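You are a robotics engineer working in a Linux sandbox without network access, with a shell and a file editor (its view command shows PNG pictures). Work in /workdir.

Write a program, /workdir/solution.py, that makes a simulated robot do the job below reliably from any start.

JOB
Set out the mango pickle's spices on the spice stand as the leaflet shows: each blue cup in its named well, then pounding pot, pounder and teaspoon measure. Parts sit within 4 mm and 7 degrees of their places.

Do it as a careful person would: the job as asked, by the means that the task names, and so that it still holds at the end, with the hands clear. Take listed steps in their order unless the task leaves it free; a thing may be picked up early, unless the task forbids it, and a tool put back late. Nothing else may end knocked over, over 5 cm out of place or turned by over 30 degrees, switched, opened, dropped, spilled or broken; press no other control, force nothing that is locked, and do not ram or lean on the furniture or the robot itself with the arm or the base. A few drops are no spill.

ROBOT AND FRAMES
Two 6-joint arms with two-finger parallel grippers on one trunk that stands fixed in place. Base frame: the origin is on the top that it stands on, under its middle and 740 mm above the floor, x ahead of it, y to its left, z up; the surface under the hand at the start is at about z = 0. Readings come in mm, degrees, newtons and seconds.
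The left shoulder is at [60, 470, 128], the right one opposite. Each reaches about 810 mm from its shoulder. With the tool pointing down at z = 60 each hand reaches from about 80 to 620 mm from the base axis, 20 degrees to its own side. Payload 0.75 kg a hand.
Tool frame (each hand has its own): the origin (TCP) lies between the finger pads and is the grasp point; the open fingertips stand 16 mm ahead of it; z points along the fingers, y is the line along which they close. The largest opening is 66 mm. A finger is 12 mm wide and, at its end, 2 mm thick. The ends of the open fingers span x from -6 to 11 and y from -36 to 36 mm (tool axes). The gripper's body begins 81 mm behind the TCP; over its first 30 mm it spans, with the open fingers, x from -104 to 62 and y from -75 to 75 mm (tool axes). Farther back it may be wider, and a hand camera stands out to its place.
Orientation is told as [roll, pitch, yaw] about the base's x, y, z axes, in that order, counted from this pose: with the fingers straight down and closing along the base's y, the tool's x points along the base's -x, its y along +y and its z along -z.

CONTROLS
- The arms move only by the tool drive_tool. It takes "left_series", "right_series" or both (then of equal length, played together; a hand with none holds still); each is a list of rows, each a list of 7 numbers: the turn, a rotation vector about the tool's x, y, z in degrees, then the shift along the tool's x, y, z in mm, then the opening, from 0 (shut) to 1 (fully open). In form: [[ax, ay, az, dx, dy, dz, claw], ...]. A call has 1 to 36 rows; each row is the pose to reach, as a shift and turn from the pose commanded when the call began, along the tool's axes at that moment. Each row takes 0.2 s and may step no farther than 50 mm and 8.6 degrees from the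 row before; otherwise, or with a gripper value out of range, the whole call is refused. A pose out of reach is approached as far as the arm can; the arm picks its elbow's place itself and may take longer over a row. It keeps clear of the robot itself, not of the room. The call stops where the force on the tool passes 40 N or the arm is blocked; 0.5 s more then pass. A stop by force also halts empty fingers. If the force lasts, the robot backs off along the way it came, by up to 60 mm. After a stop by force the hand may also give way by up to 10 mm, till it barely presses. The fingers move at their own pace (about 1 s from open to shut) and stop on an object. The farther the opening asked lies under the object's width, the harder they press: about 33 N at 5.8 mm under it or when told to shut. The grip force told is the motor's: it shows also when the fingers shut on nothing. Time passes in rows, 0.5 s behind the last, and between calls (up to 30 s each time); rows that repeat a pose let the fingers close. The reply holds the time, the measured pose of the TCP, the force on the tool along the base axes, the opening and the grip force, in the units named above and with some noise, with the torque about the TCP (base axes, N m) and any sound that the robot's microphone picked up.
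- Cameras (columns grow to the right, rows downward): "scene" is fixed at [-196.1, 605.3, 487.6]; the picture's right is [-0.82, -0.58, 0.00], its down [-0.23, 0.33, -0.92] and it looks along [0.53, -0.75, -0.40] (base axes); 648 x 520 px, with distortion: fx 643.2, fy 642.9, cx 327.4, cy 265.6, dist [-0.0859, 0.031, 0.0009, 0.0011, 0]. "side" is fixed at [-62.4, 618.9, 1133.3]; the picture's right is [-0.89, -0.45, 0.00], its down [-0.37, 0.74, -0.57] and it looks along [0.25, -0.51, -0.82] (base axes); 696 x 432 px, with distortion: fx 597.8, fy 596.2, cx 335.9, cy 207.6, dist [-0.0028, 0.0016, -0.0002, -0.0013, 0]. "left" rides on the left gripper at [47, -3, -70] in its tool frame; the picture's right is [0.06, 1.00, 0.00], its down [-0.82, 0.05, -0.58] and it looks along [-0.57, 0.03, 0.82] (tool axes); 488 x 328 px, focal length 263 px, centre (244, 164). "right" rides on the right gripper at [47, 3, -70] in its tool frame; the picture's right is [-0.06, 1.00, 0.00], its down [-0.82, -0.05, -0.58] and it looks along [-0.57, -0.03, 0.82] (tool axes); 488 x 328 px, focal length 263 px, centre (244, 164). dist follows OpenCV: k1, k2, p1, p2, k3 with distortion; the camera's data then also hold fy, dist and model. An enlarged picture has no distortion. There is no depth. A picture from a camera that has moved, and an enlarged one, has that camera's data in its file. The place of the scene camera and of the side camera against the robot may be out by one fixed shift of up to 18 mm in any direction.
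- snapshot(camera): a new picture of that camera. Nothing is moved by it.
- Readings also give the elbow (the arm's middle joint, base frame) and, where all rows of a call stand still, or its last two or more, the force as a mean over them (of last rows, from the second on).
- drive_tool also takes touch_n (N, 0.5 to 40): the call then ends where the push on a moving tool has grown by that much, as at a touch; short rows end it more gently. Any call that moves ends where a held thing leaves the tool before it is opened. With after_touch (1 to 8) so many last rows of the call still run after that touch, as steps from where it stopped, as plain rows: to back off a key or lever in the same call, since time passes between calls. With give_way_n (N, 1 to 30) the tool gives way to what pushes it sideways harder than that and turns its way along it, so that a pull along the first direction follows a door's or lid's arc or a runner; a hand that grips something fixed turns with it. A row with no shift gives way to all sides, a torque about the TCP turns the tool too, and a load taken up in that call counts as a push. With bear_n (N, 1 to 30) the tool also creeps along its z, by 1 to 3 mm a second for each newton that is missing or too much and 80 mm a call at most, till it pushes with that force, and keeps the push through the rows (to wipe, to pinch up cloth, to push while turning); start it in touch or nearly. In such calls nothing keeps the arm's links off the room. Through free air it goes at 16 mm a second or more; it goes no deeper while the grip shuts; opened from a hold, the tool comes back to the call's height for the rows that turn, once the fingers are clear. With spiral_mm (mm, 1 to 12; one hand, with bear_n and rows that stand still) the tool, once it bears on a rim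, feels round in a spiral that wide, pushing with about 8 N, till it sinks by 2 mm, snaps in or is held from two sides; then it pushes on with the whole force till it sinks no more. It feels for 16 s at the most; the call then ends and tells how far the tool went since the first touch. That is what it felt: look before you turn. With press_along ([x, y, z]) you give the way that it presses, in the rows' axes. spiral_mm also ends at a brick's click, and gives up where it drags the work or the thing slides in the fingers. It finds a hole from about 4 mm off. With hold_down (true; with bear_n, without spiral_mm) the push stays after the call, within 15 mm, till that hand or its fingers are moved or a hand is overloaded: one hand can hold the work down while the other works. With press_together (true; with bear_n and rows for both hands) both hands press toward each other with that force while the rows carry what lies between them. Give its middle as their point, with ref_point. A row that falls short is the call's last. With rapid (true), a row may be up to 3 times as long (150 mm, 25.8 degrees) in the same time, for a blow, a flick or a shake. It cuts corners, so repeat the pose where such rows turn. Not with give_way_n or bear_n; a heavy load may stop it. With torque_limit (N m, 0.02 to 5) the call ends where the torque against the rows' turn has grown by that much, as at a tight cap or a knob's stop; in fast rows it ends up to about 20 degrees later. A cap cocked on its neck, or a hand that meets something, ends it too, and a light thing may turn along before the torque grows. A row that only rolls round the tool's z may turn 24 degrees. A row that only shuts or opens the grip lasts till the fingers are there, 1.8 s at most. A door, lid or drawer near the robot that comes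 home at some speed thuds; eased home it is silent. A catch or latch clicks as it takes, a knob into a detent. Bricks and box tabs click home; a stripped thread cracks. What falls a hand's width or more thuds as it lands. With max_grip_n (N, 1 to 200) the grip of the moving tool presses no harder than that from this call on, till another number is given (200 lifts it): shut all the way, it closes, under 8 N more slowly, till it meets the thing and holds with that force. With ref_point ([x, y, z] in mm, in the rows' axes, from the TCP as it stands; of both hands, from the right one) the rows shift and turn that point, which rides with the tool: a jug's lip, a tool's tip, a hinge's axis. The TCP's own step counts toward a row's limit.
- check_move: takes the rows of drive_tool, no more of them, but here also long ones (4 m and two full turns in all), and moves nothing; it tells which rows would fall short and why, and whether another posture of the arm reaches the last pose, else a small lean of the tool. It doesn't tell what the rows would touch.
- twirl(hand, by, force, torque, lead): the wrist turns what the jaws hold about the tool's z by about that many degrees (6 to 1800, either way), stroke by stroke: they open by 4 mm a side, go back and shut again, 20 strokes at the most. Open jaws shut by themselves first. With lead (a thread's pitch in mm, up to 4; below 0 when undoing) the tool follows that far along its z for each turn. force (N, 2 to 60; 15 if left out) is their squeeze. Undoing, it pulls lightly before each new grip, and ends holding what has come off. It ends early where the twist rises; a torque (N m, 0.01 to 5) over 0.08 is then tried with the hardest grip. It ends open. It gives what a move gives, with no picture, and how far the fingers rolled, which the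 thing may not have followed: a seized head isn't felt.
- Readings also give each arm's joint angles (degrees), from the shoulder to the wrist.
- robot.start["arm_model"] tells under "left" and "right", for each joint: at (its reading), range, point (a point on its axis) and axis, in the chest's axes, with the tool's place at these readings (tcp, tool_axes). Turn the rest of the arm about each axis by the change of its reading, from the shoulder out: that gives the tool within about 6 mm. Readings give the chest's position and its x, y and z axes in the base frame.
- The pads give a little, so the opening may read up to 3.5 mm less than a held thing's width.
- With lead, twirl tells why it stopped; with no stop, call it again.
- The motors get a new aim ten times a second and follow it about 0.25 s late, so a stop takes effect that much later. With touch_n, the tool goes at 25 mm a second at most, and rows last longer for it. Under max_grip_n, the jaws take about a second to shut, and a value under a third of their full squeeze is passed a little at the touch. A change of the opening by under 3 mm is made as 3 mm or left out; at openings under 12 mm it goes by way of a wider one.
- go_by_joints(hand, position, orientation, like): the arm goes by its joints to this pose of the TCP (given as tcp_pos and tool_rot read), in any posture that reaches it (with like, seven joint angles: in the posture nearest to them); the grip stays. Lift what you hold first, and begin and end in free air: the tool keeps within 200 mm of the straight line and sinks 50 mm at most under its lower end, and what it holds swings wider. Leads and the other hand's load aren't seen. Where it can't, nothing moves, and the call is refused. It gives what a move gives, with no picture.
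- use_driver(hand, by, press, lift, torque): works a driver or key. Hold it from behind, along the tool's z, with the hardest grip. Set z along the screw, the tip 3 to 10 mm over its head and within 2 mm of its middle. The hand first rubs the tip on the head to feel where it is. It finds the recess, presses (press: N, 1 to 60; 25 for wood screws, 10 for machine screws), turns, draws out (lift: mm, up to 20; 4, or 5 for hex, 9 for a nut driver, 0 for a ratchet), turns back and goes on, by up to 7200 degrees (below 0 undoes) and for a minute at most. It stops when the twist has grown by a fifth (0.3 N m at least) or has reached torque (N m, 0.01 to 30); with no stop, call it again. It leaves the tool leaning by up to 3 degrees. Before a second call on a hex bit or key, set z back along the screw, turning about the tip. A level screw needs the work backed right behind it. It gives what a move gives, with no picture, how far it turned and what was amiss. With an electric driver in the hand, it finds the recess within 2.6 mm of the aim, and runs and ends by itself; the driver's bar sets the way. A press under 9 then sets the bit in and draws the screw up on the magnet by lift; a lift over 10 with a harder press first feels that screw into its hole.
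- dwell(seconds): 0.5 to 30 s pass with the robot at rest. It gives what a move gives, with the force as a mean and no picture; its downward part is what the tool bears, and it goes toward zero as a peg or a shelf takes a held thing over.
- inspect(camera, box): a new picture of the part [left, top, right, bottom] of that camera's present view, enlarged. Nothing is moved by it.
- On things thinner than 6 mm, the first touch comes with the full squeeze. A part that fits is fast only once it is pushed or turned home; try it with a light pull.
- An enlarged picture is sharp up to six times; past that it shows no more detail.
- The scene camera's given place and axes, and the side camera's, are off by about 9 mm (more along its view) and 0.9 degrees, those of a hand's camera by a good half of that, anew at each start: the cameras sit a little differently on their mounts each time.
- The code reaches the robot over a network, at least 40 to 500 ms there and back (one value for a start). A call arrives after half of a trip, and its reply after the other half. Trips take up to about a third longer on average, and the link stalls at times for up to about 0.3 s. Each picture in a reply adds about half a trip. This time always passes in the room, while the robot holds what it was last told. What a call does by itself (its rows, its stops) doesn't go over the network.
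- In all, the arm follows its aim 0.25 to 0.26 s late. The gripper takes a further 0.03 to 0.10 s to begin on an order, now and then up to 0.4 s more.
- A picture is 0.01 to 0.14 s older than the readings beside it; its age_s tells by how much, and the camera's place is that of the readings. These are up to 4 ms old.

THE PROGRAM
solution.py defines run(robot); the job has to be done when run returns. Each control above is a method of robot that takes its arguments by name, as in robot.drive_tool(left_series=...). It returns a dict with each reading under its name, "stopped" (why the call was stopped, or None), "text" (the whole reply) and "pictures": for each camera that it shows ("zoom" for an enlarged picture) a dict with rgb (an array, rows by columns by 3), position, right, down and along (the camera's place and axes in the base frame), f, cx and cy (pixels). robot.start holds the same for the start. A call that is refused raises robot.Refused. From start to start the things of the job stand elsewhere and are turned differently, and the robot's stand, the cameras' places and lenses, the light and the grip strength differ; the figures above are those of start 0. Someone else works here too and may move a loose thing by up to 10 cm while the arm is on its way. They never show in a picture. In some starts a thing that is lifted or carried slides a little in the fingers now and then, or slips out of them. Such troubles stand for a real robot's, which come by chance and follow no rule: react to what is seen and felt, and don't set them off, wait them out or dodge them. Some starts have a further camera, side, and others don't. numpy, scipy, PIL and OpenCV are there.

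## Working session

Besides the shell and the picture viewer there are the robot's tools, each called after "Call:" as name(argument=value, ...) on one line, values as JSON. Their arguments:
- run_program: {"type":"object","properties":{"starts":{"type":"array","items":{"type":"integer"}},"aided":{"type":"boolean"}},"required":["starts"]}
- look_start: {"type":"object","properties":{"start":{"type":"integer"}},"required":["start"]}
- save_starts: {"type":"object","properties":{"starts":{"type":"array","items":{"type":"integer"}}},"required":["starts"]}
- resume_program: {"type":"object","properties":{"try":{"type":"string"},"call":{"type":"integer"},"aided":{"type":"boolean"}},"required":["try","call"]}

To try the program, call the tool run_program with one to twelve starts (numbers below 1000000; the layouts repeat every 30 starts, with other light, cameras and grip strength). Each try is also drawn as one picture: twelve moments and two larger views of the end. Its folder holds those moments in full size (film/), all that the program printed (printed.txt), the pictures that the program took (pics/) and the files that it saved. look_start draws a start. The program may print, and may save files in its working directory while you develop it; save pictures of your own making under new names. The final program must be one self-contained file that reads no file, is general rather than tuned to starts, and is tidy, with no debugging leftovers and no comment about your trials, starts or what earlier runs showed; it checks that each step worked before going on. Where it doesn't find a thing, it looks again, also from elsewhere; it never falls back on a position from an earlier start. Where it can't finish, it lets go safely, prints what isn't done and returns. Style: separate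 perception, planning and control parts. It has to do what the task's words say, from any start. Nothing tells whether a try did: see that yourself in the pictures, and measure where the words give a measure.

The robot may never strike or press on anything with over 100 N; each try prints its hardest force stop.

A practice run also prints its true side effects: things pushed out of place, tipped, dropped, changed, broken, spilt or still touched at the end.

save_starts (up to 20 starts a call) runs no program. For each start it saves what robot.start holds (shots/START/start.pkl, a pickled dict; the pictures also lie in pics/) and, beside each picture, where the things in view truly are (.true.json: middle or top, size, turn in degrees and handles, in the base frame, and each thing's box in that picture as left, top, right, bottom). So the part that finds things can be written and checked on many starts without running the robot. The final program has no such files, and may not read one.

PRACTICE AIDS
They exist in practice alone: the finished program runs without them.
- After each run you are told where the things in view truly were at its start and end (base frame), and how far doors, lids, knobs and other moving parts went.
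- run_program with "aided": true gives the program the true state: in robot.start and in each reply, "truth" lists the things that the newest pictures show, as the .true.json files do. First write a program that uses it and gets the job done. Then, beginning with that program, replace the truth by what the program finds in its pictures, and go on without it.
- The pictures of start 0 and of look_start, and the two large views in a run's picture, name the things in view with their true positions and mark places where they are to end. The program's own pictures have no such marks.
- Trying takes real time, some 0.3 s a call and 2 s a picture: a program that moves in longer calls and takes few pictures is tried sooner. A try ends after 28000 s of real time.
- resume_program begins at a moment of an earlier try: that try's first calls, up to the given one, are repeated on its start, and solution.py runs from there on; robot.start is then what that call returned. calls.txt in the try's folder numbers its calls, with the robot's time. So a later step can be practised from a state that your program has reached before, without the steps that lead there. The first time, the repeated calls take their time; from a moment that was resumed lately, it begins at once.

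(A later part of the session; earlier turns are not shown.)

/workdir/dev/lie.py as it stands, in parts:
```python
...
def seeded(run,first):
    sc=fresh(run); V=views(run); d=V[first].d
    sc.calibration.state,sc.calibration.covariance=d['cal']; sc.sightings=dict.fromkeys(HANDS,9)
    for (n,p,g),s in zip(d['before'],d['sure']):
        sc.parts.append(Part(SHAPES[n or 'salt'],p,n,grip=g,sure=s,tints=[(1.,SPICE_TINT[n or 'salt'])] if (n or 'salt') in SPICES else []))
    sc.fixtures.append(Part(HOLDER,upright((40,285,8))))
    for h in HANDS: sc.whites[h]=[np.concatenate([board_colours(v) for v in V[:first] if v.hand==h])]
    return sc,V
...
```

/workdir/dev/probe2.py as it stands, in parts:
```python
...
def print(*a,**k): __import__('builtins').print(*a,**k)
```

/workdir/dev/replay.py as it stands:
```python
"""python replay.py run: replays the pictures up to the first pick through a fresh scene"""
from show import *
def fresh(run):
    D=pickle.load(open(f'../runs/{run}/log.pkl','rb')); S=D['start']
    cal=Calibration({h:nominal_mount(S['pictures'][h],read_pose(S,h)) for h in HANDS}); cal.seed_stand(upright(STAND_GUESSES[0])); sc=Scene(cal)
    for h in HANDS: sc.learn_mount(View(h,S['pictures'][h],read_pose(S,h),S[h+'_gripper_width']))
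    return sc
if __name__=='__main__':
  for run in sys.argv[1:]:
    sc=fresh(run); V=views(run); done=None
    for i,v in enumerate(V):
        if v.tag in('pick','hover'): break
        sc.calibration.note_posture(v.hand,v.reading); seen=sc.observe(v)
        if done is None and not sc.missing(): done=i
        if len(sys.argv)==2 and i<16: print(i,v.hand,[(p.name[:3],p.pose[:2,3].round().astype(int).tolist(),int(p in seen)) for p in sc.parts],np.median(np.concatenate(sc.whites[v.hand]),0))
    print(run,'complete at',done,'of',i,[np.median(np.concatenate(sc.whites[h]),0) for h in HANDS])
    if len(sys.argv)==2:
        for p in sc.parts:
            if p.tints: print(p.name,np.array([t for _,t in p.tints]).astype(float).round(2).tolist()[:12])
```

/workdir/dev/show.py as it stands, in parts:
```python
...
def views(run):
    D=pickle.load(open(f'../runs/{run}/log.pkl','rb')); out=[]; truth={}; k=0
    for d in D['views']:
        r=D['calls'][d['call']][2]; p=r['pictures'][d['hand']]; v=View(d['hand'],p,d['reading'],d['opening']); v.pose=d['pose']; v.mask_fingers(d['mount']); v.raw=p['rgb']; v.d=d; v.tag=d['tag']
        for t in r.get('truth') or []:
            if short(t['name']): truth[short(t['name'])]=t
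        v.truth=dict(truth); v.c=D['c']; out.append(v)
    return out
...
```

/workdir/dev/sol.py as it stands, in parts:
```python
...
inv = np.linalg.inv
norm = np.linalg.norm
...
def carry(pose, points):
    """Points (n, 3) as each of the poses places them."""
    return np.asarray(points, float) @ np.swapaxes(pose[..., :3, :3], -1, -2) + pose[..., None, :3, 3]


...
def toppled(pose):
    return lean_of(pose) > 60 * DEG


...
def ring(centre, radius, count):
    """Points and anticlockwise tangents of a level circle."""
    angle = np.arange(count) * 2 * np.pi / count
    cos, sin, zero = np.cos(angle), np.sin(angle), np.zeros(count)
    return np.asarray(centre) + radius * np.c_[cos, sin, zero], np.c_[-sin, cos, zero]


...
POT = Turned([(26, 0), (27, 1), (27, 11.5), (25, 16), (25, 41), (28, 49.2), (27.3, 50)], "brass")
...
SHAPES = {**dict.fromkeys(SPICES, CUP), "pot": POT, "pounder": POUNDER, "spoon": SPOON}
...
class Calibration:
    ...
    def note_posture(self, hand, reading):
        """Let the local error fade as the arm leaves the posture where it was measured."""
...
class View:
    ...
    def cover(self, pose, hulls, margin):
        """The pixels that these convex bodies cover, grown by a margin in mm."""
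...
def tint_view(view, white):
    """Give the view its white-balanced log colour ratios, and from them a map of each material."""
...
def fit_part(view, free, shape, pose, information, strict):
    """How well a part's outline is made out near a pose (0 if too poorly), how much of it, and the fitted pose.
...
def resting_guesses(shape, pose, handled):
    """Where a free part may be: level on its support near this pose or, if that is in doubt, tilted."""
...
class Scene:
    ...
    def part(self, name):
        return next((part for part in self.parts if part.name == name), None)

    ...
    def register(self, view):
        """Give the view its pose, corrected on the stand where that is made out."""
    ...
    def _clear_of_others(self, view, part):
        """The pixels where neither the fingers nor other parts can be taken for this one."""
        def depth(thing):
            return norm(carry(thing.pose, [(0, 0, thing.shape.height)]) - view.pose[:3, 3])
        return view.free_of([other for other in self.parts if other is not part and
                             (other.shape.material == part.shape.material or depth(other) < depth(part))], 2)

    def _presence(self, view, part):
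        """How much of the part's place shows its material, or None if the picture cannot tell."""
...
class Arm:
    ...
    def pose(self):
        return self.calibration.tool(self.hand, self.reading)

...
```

```bash
cd /workdir && cat dev/topple.py dev/show.py dev/lie.py dev/trace.py; ls runs | tail -8; cut -c1-170 runs/030_start573/log.txt | tail -60
```

```text
_Traced=Job
class Job(_Traced):
    NAMES=('chilli','pot','pounder'); RIGHT=False
    def topple(s,name,rng):
        part=s.examine(name,FIRST_CHECK); P=s.planner; shape=part.shape; wide=openings(shape)[0]
        holds=P._holds(part); ang=tool_angles(holds); holds=holds[np.abs(np.abs(ang[:,1])-30*DEG)<.01]; ang=tool_angles(holds); opts=[]
        for hand in HANDS:
            pick=P._stance(hand,part,part.pose[None],holds,wide)[0]
            for k in np.argsort(pick)[:5]:
                if not np.isfinite(pick[k]): continue
                lean=-np.sign(ang[k,1])*(60 if shape is POUNDER else 70)*DEG
                places=raised(P._clear_places(part,RIGHTING_SPOTS[1:],lean),12)@upright((0,0,0),-ang[k,0])
                cost=P._stance(hand,part,places,holds[k][None],wide)[:,0]+pick[k]+rng.uniform(0,3,len(places))+np.abs(places[:,0,3])/20
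                opts.append((cost.min(),hand,holds[k],places[cost.argmin()]))
        cost,hand,hold,place=min(opts,key=lambda o:o[0]); print(' topple',name,cost,place[:3,3])
        arm=s.use(hand); s.hover(arm,part,hold); s.pick(arm,part,hold,hold)
        s.go(arm,place@inv(part.grip)); s.look(arm); arm.set_opening(66); s.robot.dwell(seconds=2); s.recover(Setback('toppled'))
    def do(s):
        s.prepare(); rng=np.random.default_rng(int(abs(s.robot.start['left_tcp_pos'][0])*10))
        for name in s.NAMES:
            s.now=name; print('== topple',name)
            try:
                s.topple(name,rng)
                if s.RIGHT: s.set_out(name); continue
                part=s.locate(name); h=yaw_of(part.pose); m=part.middle
                for b,sl in((0,45),(180,45),(90,20),(0,25),(180,25)): s.view(m,150,sl*DEG,h+b*DEG)
            except Setback as t: s.recover(t)
"""python show.py run idx,idx,... [width]: pictures of a traced run with the believed outlines"""
from data import *
def views(run):
    D=pickle.load(open(f'../runs/{run}/log.pkl','rb')); out=[]; truth={}; k=0
    for d in D['views']:
        r=D['calls'][d['call']][2]; p=r['pictures'][d['hand']]; v=View(d['hand'],p,d['reading'],d['opening']); v.pose=d['pose']; v.mask_fingers(d['mount']); v.raw=p['rgb']; v.d=d; v.tag=d['tag']
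        for t in r.get('truth') or []:
            if short(t['name']): truth[short(t['name'])]=t
        v.truth=dict(truth); v.c=D['c']; out.append(v)
    return out
def overlay(v,k=1.5):
    im=cv2.resize(v.raw,None,fx=k,fy=k,interpolation=cv2.INTER_CUBIC)
    dots(im,v.pixels(stand_edges(v.pose[:3,3])[0]),(0,255,255),k,1 if k>2 else 0)
    for n,p,g,seen in v.d['after']:
        pts=outline(SHAPES[n],(inv(p)@v.pose)[:3,3])[0]; dots(im,v.pixels(carry(p,pts)),(0,255,0) if seen else (255,0,255),k,1)
    return im
if __name__=='__main__':
    V=views(sys.argv[1]); I=[int(i) for i in sys.argv[2].split(',')]; w=int(sys.argv[3]) if sys.argv[3:] else 610
    mosaic([overlay(V[i],w/488) for i in I],min(len(I),1850//w),'../view/a.jpg',w,[f"{i} {V[i].hand} {V[i].tag} {V[i].d['name']}" for i in I])
"""python lie.py run first last shape: replays pictures from the recorded scene, with the shape marked upset"""
from replay import *
def seeded(run,first):
    sc=fresh(run); V=views(run); d=V[first].d
    sc.calibration.state,sc.calibration.covariance=d['cal']; sc.sightings=dict.fromkeys(HANDS,9)
    for (n,p,g),s in zip(d['before'],d['sure']):
        sc.parts.append(Part(SHAPES[n or 'salt'],p,n,grip=g,sure=s,tints=[(1.,SPICE_TINT[n or 'salt'])] if (n or 'salt') in SPICES else []))
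    sc.fixtures.append(Part(HOLDER,upright((40,285,8))))
    for h in HANDS: sc.whites[h]=[np.concatenate([board_colours(v) for v in V[:first] if v.hand==h])]
    return sc,V
if __name__=='__main__':
    run,a,b,name=sys.argv[1],int(sys.argv[2]),int(sys.argv[3]),sys.argv[4]
    sc,V=seeded(run,a); ims=[]
    for i in range(a,b+1):
        v=V[i]; sc.calibration.note_posture(v.hand,v.reading); t=time.time()
        if sys.argv[5:] and sc.part(name): sc.part(name).sure=False; sc.lose(sc.part(name))
        seen=sc.observe(v); p=sc.part(name)
        print(i,v.hand,len(sc.parts),'%.1fs'%(time.time()-t),p and (p in seen,p.middle,round(yaw_of(p.pose)/DEG),round(lean_of(p.pose)/DEG)))
        v.d['after']=[(q.name or 'salt',q.pose,q.grip,q in seen) for q in sc.parts]
        if p in seen: ims.append((i,overlay(v,1.25)))
    if ims: mosaic([m for _,m in ims[:9]],3,'../view/a.jpg',610,[i for i,_ in ims])
_Job=Job
_fits=[]; _fs=fit_stand
def fit_stand(*a):
    _fits[:]=[_fs(*a)]; return _fits[0]
class Job(_Job):
    def __init__(s,robot):
        s.robot=robot; s.views=[]; s.c=None; s.truth={}; robot.job=s; s.events=[]; super().__init__(robot)
    def _truth(s):
        for n,k,r in [(0,0,s.robot.start)]+s.robot.calls[-3:]:
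            for t in r.get('truth') or []:
                if t['name']=='spice stand' or t['name']=='spice work board': s.c=np.array(t['centre'][:2])
                elif t['name']=='brass pounder' and s.c is None: s.c=np.array(t['centre'][:2])-[40,285]
                nm=[n for n in ORDER if n in t['name'].replace('pounding','')]
                if nm: s.truth[nm[0]]=t
    def look(s,arm):
        import sys,copy
        view=arm.picture()
        if not s.mounted[arm.hand]: s.mounted[arm.hand]=s.scene.learn_mount(view)
        before=[(p.name,p.pose,p.grip) for p in s.scene.parts]; sure=[p.sure for p in s.scene.parts]
        cal=(s.calibration.state.copy(),s.calibration.covariance.copy())
        seen=s.scene.observe(view); s._truth(); f=_fits[-1] if _fits else None; fr=sys._getframe(1); tag=fr.f_code.co_name
        while tag in('view','look_from'): fr=fr.f_back; tag=fr.f_code.co_name
        s.views.append(dict(tag=tag,name=getattr(s,'now',''),hand=arm.hand,call=len(s.robot.calls)-1,reading=view.reading,opening=view.opening,pose=view.pose,mount=s.calibration.mount(arm.hand),stand=s.calibration.stand(),tool=arm.pose,before=before,sure=sure,cal=cal,after=[(p.name or 'salt',p.pose,p.grip,p in seen) for p in s.scene.parts],white=np.median(np.concatenate(s.scene.whites[arm.hand]),0),ok=True))
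        p=s.scene.part(getattr(s,'now','?')); x=''
        if p:
            x=f'{"S" if p in seen else "-"} {p.pose[:3,3]} yaw {yaw_of(p.pose)/DEG:.1f} lean {lean_of(p.pose)/DEG:.1f}'
            if p.shape is CUP and p.grip is None: x+=f' lab {p.label.doubt/DEG:.1f}'
            if p.grip is not None: x+=f' pad {carry(p.grip,[GRASPS[p.shape][0]])[0]-PAD}'
            t=s.truth.get(p.name)
            if t and s.c is not None: x+=f' | err {p.middle-t["centre"]+np.r_[s.c,0]} z {t["foot_top_z"][0]} yaw {wrap((t["yaw"]+(180 if p.shape is SPOON else 90))*DEG)/DEG:.0f} tilt {t["tilt"]}'
        print(f'{len(s.views)-1:3d} c{len(s.robot.calls)} {arm.hand[0]} {tag:10s} reg',None if f is None else f'{f.seen:.0f}/{f.support:.2f}',f'n{len(s.scene.parts)} w{arm.opening:.1f}',x)
        return seen
    def set_out(s,name):
        s.now=name; print('==',name); return super().set_out(name)
    def pick(s,arm,part,grasp,hold):
        print(' pick',arm.hand,part.name,'tool',tool_angles(part.pose@grasp)/DEG); super().pick(arm,part,grasp,hold); print(' held',arm.opening,arm.reply[arm.hand+'_grasp_force'])
    def put(s,arm,part,place):
        print(' put',place[:3,3],'tool',tool_angles(place@inv(part.grip))/DEG); super().put(arm,part,place)
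_run=run
def run(robot):
    robot=Recorder(robot)
    try: _run(robot)
    finally: robot.save(views=robot.job.views,c=robot.job.c,truth=robot.job.truth); _b.print('pictures',len(robot.job.views),'calls',len(robot.calls))
025_start437
025_start442
025_start447
025_start448
030_start519
030_start528
030_start573
030_start576
  0 c6 r find_stand reg 251/0.97 n3 w66.0 
  1 c8 r calibrate  reg 267/0.90 n3 w66.0 
  2 c10 r calibrate  reg 263/0.89 n3 w66.0 
  3 c12 r calibrate  reg 270/0.89 n3 w66.0 
  4 c14 r prepare    reg 175/0.92 n4 w66.0 
  5 c16 r prepare    reg 34/0.67 n4 w66.0 
  6 c19 l calibrate  reg 227/0.90 n4 w66.0 
  7 c21 l calibrate  reg 263/0.90 n4 w66.0 
  8 c23 l calibrate  reg 261/0.89 n4 w66.0 
  9 c25 l prepare    reg 99/0.95 n6 w66.0 
 10 c27 l prepare    reg 32/0.82 n7 w66.0 
== topple chilli
 11 c29 l search     reg 9/0.63 n7 w66.0 - [4.9 -291.0 9.1] yaw -9.0 lean 0.0 lab 3.0 | err [-0.1 1.0 1.0] z 8.0 yaw -11 tilt 0
 12 c32 r search     reg 97/0.94 n8 w66.0 - [4.9 -291.0 9.1] yaw -9.0 lean 0.0 lab 3.0 | err [-0.1 1.0 1.0] z 8.0 yaw -11 tilt 0
 13 c34 r read_label reg 0/0.00 n8 w66.0 S [4.4 -293.3 8.5] yaw -9.0 lean 0.0 lab 3.0 | err [-0.6 -1.3 0.4] z 8.0 yaw -11 tilt 0
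 14 c36 r read_label reg 0/0.00 n8 w66.0 S [4.3 -293.4 8.4] yaw -9.0 lean 0.0 lab 3.0 | err [-0.7 -1.4 0.3] z 8.0 yaw -11 tilt 0
 15 c38 r read_label reg 0/0.00 n8 w66.0 S [4.4 -293.0 8.6] yaw -10.0 lean 0.0 lab 2.0 | err [-0.6 -1.0 0.5] z 8.0 yaw -11 tilt 0
 topple chilli 8.601307927368879 [-12.4 -303.4 42.8]
 16 c40 r hover      reg 51/0.62 n8 w66.0 S [5.7 -293.2 9.2] yaw -10.0 lean 0.0 lab 2.0 | err [0.7 -1.2 1.1] z 8.0 yaw -11 tilt 0
 pick right chilli tool [130.0 -30.0 0.0]
 17 c42 r pick       reg 56/0.55 n8 w66.0 S [5.4 -292.2 8.4] yaw -10.0 lean 0.0 lab 2.0 | err [0.4 -0.2 0.3] z 8.0 yaw -11 tilt 0
 18 c45 r pick       reg 22/0.43 n8 w66.0 S [4.5 -292.0 8.3] yaw -10.0 lean 0.0 lab 2.0 | err [-0.5 -0.0 0.2] z 8.0 yaw -11 tilt 0
 held 49.0 15.8
 19 c50 r topple     reg 0/0.00 n8 w49.0 S [-14.3 -303.0 41.6] yaw -13.9 lean 69.3 pad [-0.8 -0.2 0.1] | err [0.3 0.5 -0.1] z 9.0 yaw -15 tilt 70
Setback: toppled.
 20 c57 r locate     reg 4/1.00 n8 w66.0 - [-14.5 -304.7 8.0] yaw -13.9 lean 0.0 lab 180.0 | err [28.5 -2.7 -7.1] z 3.0 yaw -28 tilt 90
 21 c60 r locate     reg 0/0.00 n8 w66.0 - [-14.5 -304.7 8.0] yaw -13.9 lean 0.0 lab 180.0 | err [28.5 -2.7 -7.1] z 3.0 yaw -28 tilt 90
 22 c63 r locate     reg 0/0.00 n8 w66.0 - [-14.5 -304.7 8.0] yaw -13.9 lean 0.0 lab 180.0 | err [28.5 -2.7 -7.1] z 3.0 yaw -28 tilt 90
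 23 c65 r locate     reg 0/0.00 n8 w66.0 - [-14.5 -304.7 8.0] yaw -13.9 lean 0.0 lab 180.0 | err [28.5 -2.7 -7.1] z 3.0 yaw -28 tilt 90
 24 c67 r search     reg 0/0.00 n8 w66.0 S [-27.2 -310.7 33.4] yaw 152.3 lean 88.8 lab 180.0 | err [-0.0 -0.3 0.8] z 3.0 yaw -28 tilt 90
 25 c69 r do         reg 0/0.00 n8 w66.0 S [-26.9 -310.9 32.3] yaw 152.1 lean 89.0 lab 180.0 | err [0.3 -0.5 -0.3] z 3.0 yaw -28 tilt 90
 26 c72 r do         reg 0/0.00 n8 w66.0 S [-27.3 -310.6 33.4] yaw 152.6 lean 90.7 lab 180.0 | err [-0.2 -0.4 0.2] z 3.0 yaw -28 tilt 90
 27 c74 r do         reg 0/0.00 n8 w66.0 S [-27.2 -310.2 32.7] yaw 152.6 lean 88.5 lab 180.0 | err [-0.1 -0.0 0.2] z 3.0 yaw -28 tilt 90
 28 c76 r do         reg 0/0.00 n8 w66.0 S [-26.3 -311.0 31.3] yaw 152.0 lean 89.4 lab 180.0 | err [0.8 -0.6 -1.5] z 3.0 yaw -28 tilt 90
 29 c79 r do         reg 6/1.00 n8 w66.0 S [-27.8 -310.5 32.3] yaw 152.7 lean 90.1 lab 180.0 | err [-0.7 -0.3 -0.7] z 3.0 yaw -28 tilt 90
== topple pot
 topple pot 7.9953133092369795 [-3.9 -190.9 45.0]
 30 c81 r hover      reg 73/0.74 n8 w66.0 S [20.1 -204.2 8.5] yaw -0.0 lean 0.0 | err [0.1 0.8 0.5] z 8.0 yaw 0 tilt 0
 pick right pot tool [140.0 -30.0 0.0]
 31 c84 r pick       reg 61/0.63 n8 w66.0 S [19.8 -204.0 8.3] yaw -0.0 lean 0.0 | err [-0.2 1.0 0.3] z 8.0 yaw 0 tilt 0
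 32 c89 r pick       reg 58/0.64 n8 w66.0 - [19.8 -204.0 8.3] yaw -0.0 lean 0.0 | err [-0.2 1.0 0.3] z 8.0 yaw 0 tilt 0
Setback: it is not seen between the fingers.
== topple pounder
 topple pounder 5.903087832244537 [-2.5 209.8 27.5]
 33 c98 l hover      reg 0/0.00 n8 w43.0 S [39.8 285.5 9.8] yaw 0.0 lean 0.0 | err [-0.2 0.5 1.8] z 8.0 yaw 0 tilt 0
 pick left pounder tool [-160.0 30.0 0.0]
 34 c100 l pick       reg 0/0.00 n8 w43.0 S [40.4 285.9 10.1] yaw 0.0 lean 0.0 | err [0.4 0.9 2.1] z 8.0 yaw 0 tilt 0
 35 c104 l pick       reg 0/0.00 n8 w43.0 S [40.7 286.0 9.1] yaw 0.0 lean 0.0 | err [0.7 1.0 1.1] z 8.0 yaw 0 tilt 0
 held 18.2 33.0
 36 c109 l topple     reg 23/0.42 n8 w18.2 S [-2.8 213.3 27.7] yaw 39.4 lean 60.4 pad [-0.1 -0.0 -0.4] | err [3.2 0.3 3.9] z 10.0 yaw 39 tilt 59
Setback: toppled.
 37 c116 l locate     reg 135/0.73 n7 w66.0 
 38 c118 l search     reg 171/0.77 n8 w66.0 S [-5.1 216.2 19.2] yaw 49.7 lean 89.9 | err [-0.9 1.6 -11.6] z 4.0 yaw 44 tilt 75
 39 c120 l do         reg 215/0.79 n8 w66.0 S [-5.6 214.5 17.2] yaw 49.5 lean 76.6 | err [-2.1 -1.4 -1.5] z 4.0 yaw 44 tilt 75
 40 c123 l do         reg 0/0.00 n8 w66.0 S [-2.2 219.2 17.7] yaw 49.6 lean 75.0 | err [0.9 3.2 0.4] z 4.0 yaw 44 tilt 75
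 41 c125 l do         reg 8/0.81 n8 w66.0 S [-1.9 217.7 16.0] yaw 49.7 lean 74.6 | err [1.1 1.7 -1.0] z 4.0 yaw 44 tilt 75
 42 c127 l do         reg 84/0.63 n8 w66.0 S [-3.7 217.3 19.4] yaw 49.5 lean 76.7 | err [-0.3 1.5 0.6] z 4.0 yaw 44 tilt 75
 43 c130 l do         reg 0/0.00 n8 w66.0 S [-2.0 220.0 18.2] yaw 49.5 lean 76.0 | err [1.4 4.2 0.1] z 4.0 yaw 44 tilt 75
Not in place: turmeric, chilli, hing, mustard, salt, pot, pounder, spoon.
```

```bash
cd /workdir && for r in 528 519 576; do echo "#### $r"; grep -v -E "calibrate|prepare|find_stand|hover|read_label" runs/030_start$r/log.txt | cut -c1-175; done
```

```text
#### 528
== topple chilli
 11 c29 l search     reg 9/0.53 n7 w66.0 - [28.2 -280.8 8.7] yaw 144.0 lean 0.0 lab 97.0 | err [0.2 1.2 0.6] z 8.0 yaw 41 tilt 0
 12 c32 r search     reg 18/0.60 n8 w66.0 S [26.6 -280.4 11.6] yaw 144.0 lean 0.0 lab 90.0 | err [-1.4 1.6 3.5] z 8.0 yaw 41 tilt 0
 topple chilli 8.459329177765582 [-10.3 -197.2 42.8]
 pick right chilli tool [112.5 -30.0 0.0]
 18 c46 r pick       reg 172/0.65 n8 w66.0 S [29.1 -283.1 8.2] yaw 40.0 lean 0.0 lab 0.0 | err [1.1 -1.1 0.1] z 8.0 yaw 41 tilt 0
 19 c49 r pick       reg 105/0.54 n8 w66.0 S [29.1 -281.5 8.1] yaw 40.0 lean 0.0 lab 0.0 | err [1.1 0.5 -0.0] z 8.0 yaw 41 tilt 0
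 held 49.3 17.8
 20 c53 r topple     reg 10/0.55 n8 w49.3 S [-12.1 -199.2 41.8] yaw 127.2 lean 69.2 pad [-0.6 -0.0 0.1] | err [-1.7 3.2 1.2] z 11.0 yaw 131 tilt 70
Setback: toppled.
 21 c60 r locate     reg 21/0.66 n8 w66.0 - [-12.5 -200.2 8.0] yaw 127.2 lean 0.0 lab 180.0 | err [24.5 -0.2 -7.1] z 1.0 yaw 172 tilt 90
 22 c63 r locate     reg 22/0.92 n8 w66.0 - [-12.5 -200.2 8.0] yaw 127.2 lean 0.0 lab 180.0 | err [24.5 -0.2 -7.1] z 1.0 yaw 172 tilt 90
 23 c66 r locate     reg 146/0.76 n8 w66.0 - [-12.5 -200.2 8.0] yaw 127.2 lean 0.0 lab 180.0 | err [24.5 -0.2 -7.1] z 1.0 yaw 172 tilt 90
 24 c68 r locate     reg 22/0.80 n8 w66.0 - [-12.5 -200.2 8.0] yaw 127.2 lean 0.0 lab 180.0 | err [24.5 -0.2 -7.1] z 1.0 yaw 172 tilt 90
 25 c70 r search     reg 71/0.85 n8 w66.0 S [-18.7 -202.8 31.3] yaw 171.9 lean 88.9 lab 180.0 | err [0.6 -0.3 -1.3] z 1.0 yaw 172 tilt 90
 26 c72 r do         reg 22/0.87 n8 w66.0 - [-18.7 -202.8 31.3] yaw 171.9 lean 88.9 lab 180.0 | err [0.6 -0.3 -1.3] z 1.0 yaw 172 tilt 90
 27 c75 r do         reg 17/0.46 n8 w66.0 S [-20.1 -202.2 32.6] yaw 171.1 lean 90.2 lab 180.0 | err [-0.7 0.5 -0.5] z 1.0 yaw 172 tilt 90
 28 c77 r do         reg 208/0.81 n8 w66.0 S [-19.1 -203.2 33.4] yaw 172.1 lean 89.6 lab 180.0 | err [0.2 -0.7 0.5] z 1.0 yaw 172 tilt 90
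 29 c79 r do         reg 18/0.81 n8 w66.0 S [-18.8 -202.8 32.9] yaw 171.8 lean 88.9 lab 180.0 | err [0.5 -0.3 0.3] z 1.0 yaw 172 tilt 90
 30 c82 r do         reg 23/0.78 n8 w66.0 S [-19.8 -203.0 31.2] yaw 171.8 lean 89.4 lab 180.0 | err [-0.5 -0.4 -1.6] z 1.0 yaw 172 tilt 90
== topple pot
 topple pot 8.07406400882689 [-4.9 -303.0 45.0]
 pick right pot tool [10.0 -30.0 -0.0]
 32 c88 r pick       reg 34/0.65 n8 w66.0 S [-106.6 -194.9 10.6] yaw -0.0 lean 0.0 | err [-0.6 -1.9 2.6] z 8.0 yaw 157 tilt 0
 33 c92 r pick       reg 24/0.61 n8 w66.0 S [-106.8 -194.2 10.9] yaw -0.0 lean 0.0 | err [-0.8 -1.2 2.9] z 8.0 yaw 157 tilt 0
 held 52.5 23.1
 34 c97 r topple     reg 0/0.00 n8 w52.0 - [-6.1 -302.2 44.1] yaw 156.3 lean 69.4 pad [0.0 0.0 0.0] | err [14.9 -6.1 13.8] z 5.0 yaw -52 tilt 15
Setback: toppled.
 35 c104 r locate     reg 6/1.00 n8 w66.0 S [-37.1 -288.8 2.8] yaw -0.1 lean 3.9 | err [-3.4 1.3 -5.3] z 8.0 yaw -50 tilt 0
 36 c106 r do         reg 4/1.00 n8 w66.0 S [-38.8 -288.7 3.6] yaw -0.1 lean 0.0 | err [-3.8 0.3 -4.4] z 8.0 yaw -50 tilt 0
 37 c109 r do         reg 0/0.00 n8 w66.0 S [-35.6 -289.3 9.1] yaw -0.1 lean 0.0 | err [-0.6 -0.3 1.1] z 8.0 yaw -50 tilt 0
 38 c111 r do         reg 0/0.00 n8 w66.0 S [-34.6 -289.7 8.8] yaw -0.1 lean 0.0 | err [0.4 -0.7 0.8] z 8.0 yaw -50 tilt 0
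 39 c114 r do         reg 0/0.00 n8 w66.0 S [-35.0 -289.7 8.5] yaw -0.1 lean 0.0 | err [-0.0 -0.7 0.5] z 8.0 yaw -50 tilt 0
 40 c117 r do         reg 6/0.92 n8 w66.0 S [-34.6 -290.5 9.2] yaw -0.1 lean 0.0 | err [0.4 -1.5 1.2] z 8.0 yaw -50 tilt 0
== topple pounder
 topple pounder 6.220946354476492 [12.7 318.0 27.5]
 pick left pounder tool [-40.0 -30.0 0.0]
 42 c123 l pick       reg 132/0.78 n8 w43.0 S [39.4 286.8 9.9] yaw -0.0 lean 0.0 | err [-0.6 1.8 1.9] z 8.0 yaw 0 tilt 0
 43 c127 l pick       reg 73/0.70 n8 w43.0 S [39.3 286.3 9.7] yaw -0.0 lean 0.0 | err [-0.7 1.3 1.7] z 8.0 yaw 0 tilt 0
 held 18.4 23.4
 44 c132 l topple     reg 0/0.00 n8 w18.4 S [-5.2 311.6 15.0] yaw -118.8 lean 48.8 pad [-2.0 0.4 -3.4] | err [-3.0 -3.1 -0.1] z 3.0 yaw -115 tilt 48
Setback: toppled.
 45 c139 l locate     reg 20/0.36 n8 w65.6 - [-3.5 315.4 8.0] yaw -118.8 lean 0.0 | err [37.5 49.4 42.0] z 2.0 yaw -139 tilt 91
 46 c141 l locate     reg 188/0.82 n8 w65.6 - [-3.5 315.4 8.0] yaw -118.8 lean 0.0 | err [37.5 49.4 42.0] z 2.0 yaw -139 tilt 91
 47 c144 l locate     reg 0/0.00 n7 w65.6 
 48 c146 l search     reg 0/0.00 n7 w65.6 
 49 c149 l search     reg 162/0.82 n8 w65.6 S [0.2 301.4 19.6] yaw -139.9 lean 90.1 | err [0.6 1.2 0.5] z 2.0 yaw -139 tilt 91
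 50 c152 l do         reg 8/0.81 n8 w65.6 S [-1.3 300.1 20.3] yaw -139.7 lean 91.9 | err [-0.7 -0.2 -0.5] z 2.0 yaw -139 tilt 91
 51 c155 l do         reg 27/0.30 n8 w65.6 S [-0.6 301.9 18.3] yaw -139.7 lean 90.3 | err [-0.0 1.6 -0.9] z 2.0 yaw -139 tilt 91
 52 c157 l do         reg 7/1.00 n8 w65.6 S [-2.0 301.0 19.1] yaw -139.6 lean 90.7 | err [-1.3 0.7 -0.6] z 2.0 yaw -139 tilt 91
 53 c160 l do         reg 0/0.00 n8 w65.6 S [0.3 301.5 19.6] yaw -139.7 lean 90.6 | err [0.9 1.2 0.0] z 2.0 yaw -139 tilt 91
 54 c163 l do         reg 46/0.42 n8 w65.6 S [-1.0 299.8 18.9] yaw -139.8 lean 90.6 | err [-0.5 -0.4 -0.6] z 2.0 yaw -139 tilt 91
Not in place: turmeric, chilli, hing, mustard, salt, pot, pounder, spoon.
#### 519
== topple chilli
Setback: it is no longer where it was.
== topple pot
 12 c35 r search     reg 163/0.83 n8 w65.9 S [18.5 -297.2 8.6] yaw -0.0 lean 0.0 | err [-0.5 -0.2 0.6] z 8.0 yaw 12 tilt 0
 topple pot 8.3743308772819 [11.9 -227.0 45.0]
 pick right pot tool [-90.0 30.0 0.0]
 14 c40 r pick       reg 0/0.00 n8 w65.9 S [17.8 -297.2 7.0] yaw 0.0 lean 0.0 | err [-1.2 -0.2 -1.0] z 8.0 yaw 12 tilt 0
 15 c42 r pick       reg 0/0.00 n8 w65.9 S [17.8 -297.3 7.3] yaw 0.0 lean 0.0 | err [-1.2 -0.3 -0.7] z 8.0 yaw 12 tilt 0
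 held 51.9 28.8
 16 c47 r topple     reg 9/0.79 n8 w51.8 S [20.7 -238.8 24.2] yaw -140.3 lean 40.2 pad [3.9 -0.1 0.2] | err [-0.3 -0.4 0.3] z 3.0 yaw -126 tilt 40
Setback: toppled.
 17 c54 r locate     reg 142/0.87 n8 w65.8 S [16.8 -233.8 8.0] yaw -140.3 lean 0.0 | err [-1.2 1.2 -0.0] z 8.0 yaw -128 tilt 0
 18 c56 r do         reg 40/0.62 n8 w65.8 S [16.0 -234.6 7.9] yaw -140.3 lean 0.0 | err [-2.0 0.4 -0.1] z 8.0 yaw -128 tilt 0
 19 c59 r do         reg 1/0.83 n8 w65.8 S [16.8 -235.5 8.8] yaw -140.3 lean 0.0 | err [-1.2 -0.5 0.8] z 8.0 yaw -128 tilt 0
 20 c62 r do         reg 131/0.81 n8 w65.8 S [17.1 -233.8 7.6] yaw -140.3 lean 0.0 | err [-0.9 1.2 -0.4] z 8.0 yaw -128 tilt 0
 21 c64 r do         reg 28/0.54 n8 w65.8 S [17.9 -234.4 8.2] yaw -140.3 lean 0.0 | err [-0.1 0.6 0.2] z 8.0 yaw -128 tilt 0
 22 c67 r do         reg 12/0.88 n8 w65.8 S [16.4 -234.3 8.4] yaw -140.3 lean 0.0 | err [-1.6 0.7 0.4] z 8.0 yaw -128 tilt 0
== topple pounder
 topple pounder 5.916923043551498 [2.5 330.2 27.5]
 pick left pounder tool [110.0 30.0 0.0]
 24 c76 l pick       reg 8/1.00 n8 w43.0 S [42.2 285.2 10.3] yaw -0.0 lean 0.0 | err [2.2 0.2 2.3] z 8.0 yaw 0 tilt 0
 25 c81 l pick       reg 4/0.86 n8 w43.0 S [42.2 285.9 10.2] yaw -0.0 lean 0.0 | err [2.2 0.9 2.2] z 8.0 yaw 0 tilt 0
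 held 18.2 29.1
 26 c85 l topple     reg 0/0.00 n8 w18.2 S [-0.3 330.6 22.8] yaw -75.7 lean 58.7 pad [-2.3 -0.1 0.5] | err [2.6 0.9 0.3] z 10.0 yaw -75 tilt 58
Setback: toppled.
 27 c92 l locate     reg 0/0.00 n7 w65.9 
 28 c94 l search     reg 0/0.00 n7 w65.9 
 29 c97 l search     reg 153/0.79 n8 w65.9 S [-6.4 323.0 17.1] yaw -128.8 lean 90.8 | err [0.4 -1.4 -2.6] z 3.0 yaw -131 tilt 91
 30 c100 l do         reg 0/0.00 n8 w65.9 S [-5.4 327.3 18.2] yaw -128.3 lean 91.3 | err [1.8 2.7 -1.9] z 3.0 yaw -131 tilt 91
 31 c103 l do         reg 26/0.40 n8 w65.9 S [-8.1 323.0 18.2] yaw -128.2 lean 90.9 | err [-0.9 -1.7 -1.6] z 3.0 yaw -131 tilt 91
 32 c105 l do         reg 0/0.00 n8 w65.9 S [-7.3 324.7 19.6] yaw -128.5 lean 91.6 | err [-0.3 0.2 -0.9] z 3.0 yaw -131 tilt 91
 33 c108 l do         reg 0/0.00 n8 w65.9 S [-4.2 328.5 18.2] yaw -128.2 lean 91.0 | err [3.0 3.9 -1.7] z 3.0 yaw -131 tilt 91
 34 c111 l do         reg 12/0.50 n8 w65.9 S [-6.5 324.8 18.8] yaw -128.3 lean 90.9 | err [0.7 0.2 -1.0] z 3.0 yaw -131 tilt 91
Not in place: turmeric, chilli, hing, mustard, salt, pot, pounder, spoon.
#### 576
== topple chilli
Setback: it is no longer where it was.
== topple pot
 topple pot 8.321828179649717 [9.0 -179.9 45.0]
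 pick right pot tool [-100.0 30.0 0.0]
 13 c37 r pick       reg 8/1.00 n8 w66.0 S [23.2 -229.9 10.3] yaw 0.0 lean 0.0 | err [0.2 -1.9 2.3] z 8.0 yaw 178 tilt 0
 14 c39 r pick       reg 0/0.00 n8 w66.0 S [23.2 -229.7 9.3] yaw 0.0 lean 0.0 | err [0.2 -1.7 1.3] z 8.0 yaw 178 tilt 0
 held 52.6 22.7
 15 c46 r topple     reg 7/0.90 n8 w52.3 S [20.7 -186.6 26.6] yaw -117.0 lean 43.3 pad [2.9 -0.6 0.3] | err [-0.1 -1.7 1.8] z 2.0 yaw 61 tilt 43
Setback: toppled.
 16 c53 r locate     reg 114/0.83 n8 w66.0 S [14.9 -182.3 8.4] yaw -117.0 lean 0.0 | err [-1.1 -1.3 0.4] z 8.0 yaw 57 tilt 0
 17 c55 r do         reg 199/0.70 n8 w66.0 S [15.7 -182.4 9.0] yaw -117.0 lean 0.0 | err [-0.3 -1.4 1.0] z 8.0 yaw 57 tilt 0
 18 c58 r do         reg 34/0.69 n8 w66.0 S [16.6 -181.3 8.8] yaw -117.0 lean 0.0 | err [0.6 -0.3 0.8] z 8.0 yaw 57 tilt 0
 19 c61 r do         reg 64/0.58 n8 w66.0 S [14.9 -182.0 8.0] yaw -117.0 lean 0.0 | err [-1.1 -1.0 0.0] z 8.0 yaw 57 tilt 0
 20 c63 r do         reg 162/0.77 n8 w66.0 S [16.0 -182.7 9.7] yaw -117.0 lean 0.0 | err [0.0 -1.7 1.7] z 8.0 yaw 57 tilt 0
 21 c66 r do         reg 18/0.64 n8 w66.0 S [15.9 -181.1 9.2] yaw -117.0 lean 0.0 | err [-0.1 -0.1 1.2] z 8.0 yaw 57 tilt 0
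== topple pounder
 topple pounder 5.716737201355245 [2.5 230.2 27.5]
 pick left pounder tool [-70.0 -30.0 0.0]
 23 c73 l pick       reg 76/0.59 n8 w43.0 S [38.7 290.0 11.0] yaw -0.0 lean 0.0 | err [-1.3 5.0 3.0] z 8.0 yaw 0 tilt 0
 24 c77 l pick       reg 51/0.54 n8 w43.0 S [38.8 289.9 10.5] yaw -0.0 lean 0.0 | err [-1.2 4.9 2.5] z 8.0 yaw 0 tilt 0
 held 18.2 21.6
 25 c82 l topple     reg 11/0.80 n8 w18.4 S [-12.0 217.1 13.3] yaw -69.4 lean 49.7 pad [-3.4 -0.1 1.3] | err [-3.2 0.3 -2.4] z 4.0 yaw -68 tilt 49
Setback: toppled.
 26 c89 l locate     reg 96/0.71 n8 w66.0 S [-14.9 217.7 8.2] yaw -69.4 lean 0.0 | err [41.1 39.7 42.2] z 6.0 yaw 118 tilt 91
 27 c92 l do         reg 0/0.00 n7 w66.0 
 28 c95 l do         reg 235/0.70 n7 w66.0 
 29 c97 l do         reg 57/0.72 n7 w66.0 
 30 c100 l do         reg 0/0.00 n7 w66.0 
 31 c103 l do         reg 253/0.77 n7 w66.0 
Not in place: turmeric, chilli, hing, mustard, salt, pot, pounder, spoon.
```

```bash
cd /workdir/dev && python show.py 030_start573 24,25,26,27,28,29,32,39,40 && echo ok
```

```text
ok
```

View /workdir/view/a.jpg

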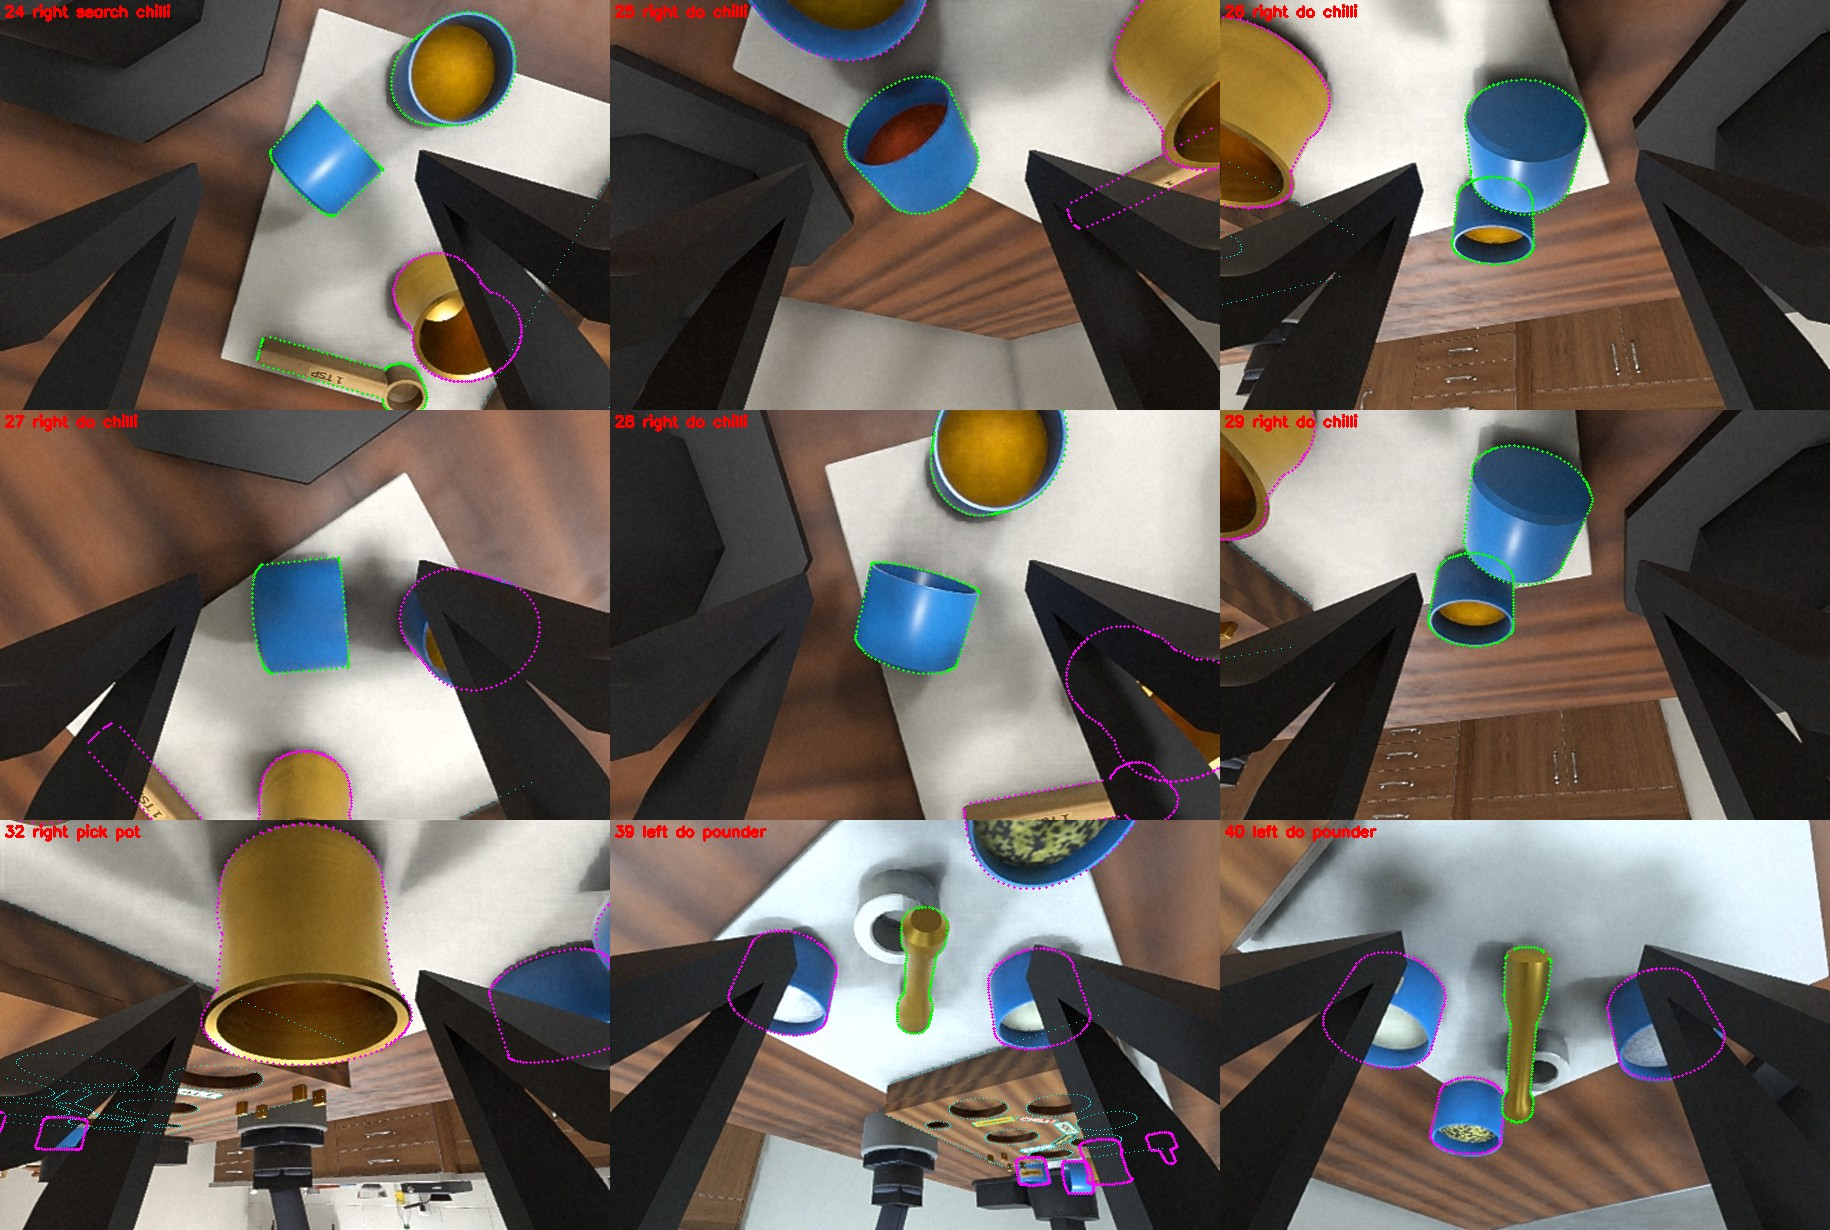

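```bash
cd /workdir && cat dev/ed.py && cat > dev/ends.py <<'EOF'
from show import *
for run,name in (('030_start573','chilli'),('030_start528','chilli')):
    for i,v in enumerate(views(run)):
        for n,p,g,seen in v.d['after']:
            if n==name and seen and toppled(p) and g is None:
                shape=SHAPES[n]; local=inv(v.pose)@p; b=inv(local)[2,3]-shape.height/2
                disc=v.cover(local,[ring((0,0,shape.height*(b>0)),shape.radius-4,24)[0]],0)&v.free
                logs=np.log(v.rgb[disc>0]+8)
                print(run,i,'beyond %.0f px %d spread %.2f'%(b,disc.sum(),norm(logs-np.median(logs,0),axis=1).mean()))
v=views('030_start573')[32]; p=[p for n,p,g,s in v.d['after'] if n=='pot'][0]; print(v.pose[:3,3]-carry(p,[(0,0,25)])[0])
EOF
cd dev && python ends.py
```

```text
def sub(f,*pairs):
    f='/workdir/'+f; s=open(f).read()
    for a,b in zip(pairs[::2],pairs[1::2]):
        assert a in s,(f,a)
        s=s.replace(a,b)
    open(f,'w').write(s)
def cut(f,a,b,new):
    f='/workdir/'+f; s=open(f).read(); i=s.index(a); j=s.index(b,i) if b else len(s); open(f,'w').write(s[:i]+new+s[j:])
030_start573 24 beyond 15 px 142 spread 0.24
030_start573 25 beyond 98 px 3197 spread 1.00
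030_start573 26 beyond -106 px 3616 spread 0.20
030_start573 27 beyond 12 px 251 spread 0.20
030_start573 28 beyond 40 px 721 spread 0.44
030_start573 29 beyond -90 px 3103 spread 0.21
030_start528 25 beyond 45 px 777 spread 0.50
030_start528 27 beyond -107 px 3370 spread 0.11
030_start528 28 beyond 6 px 517 spread 0.28
030_start528 29 beyond 66 px 1856 spread 0.61
030_start528 30 beyond -63 px 1725 spread 0.07
030_start528 37 beyond 114 px 4151 spread 1.13
030_start528 39 beyond -83 px 3622 spread 0.10
[ 61.75 -55.19  61.75]
```

```bash
cd /workdir/dev && cat > dbg.py <<'EOF'
from lie import *
sc,V=seeded('030_start573',32); v=V[32]
sc.calibration.note_posture(v.hand,v.reading); sc.register(v); tint_view(v,v.d['white'])
p=sc.part('pot'); free=sc._clear_of_others(v,p); print(sc._presence(v,p),free.mean())
for pose,info in resting_guesses(POT,p.pose,True): print(fit_part(v,free,POT,pose,info,False)[:2])
cv2.imwrite('../view/a.jpg',np.hstack([v.raw[...,::-1]*free[...,None],np.dstack([v.materials['brass']*255]*3).astype(np.uint8)]))
EOF
python dbg.py
```

```text
0.92189723 0.6798405637744902
(np.float64(0.0), np.float64(87.0))
(np.float64(0.0), np.float64(89.0))
(np.float64(0.0), np.float64(64.0))
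(np.float64(0.0), np.float64(72.0))
(np.float64(0.0), np.float64(133.0))
(np.float64(0.0), np.float64(64.0))
```

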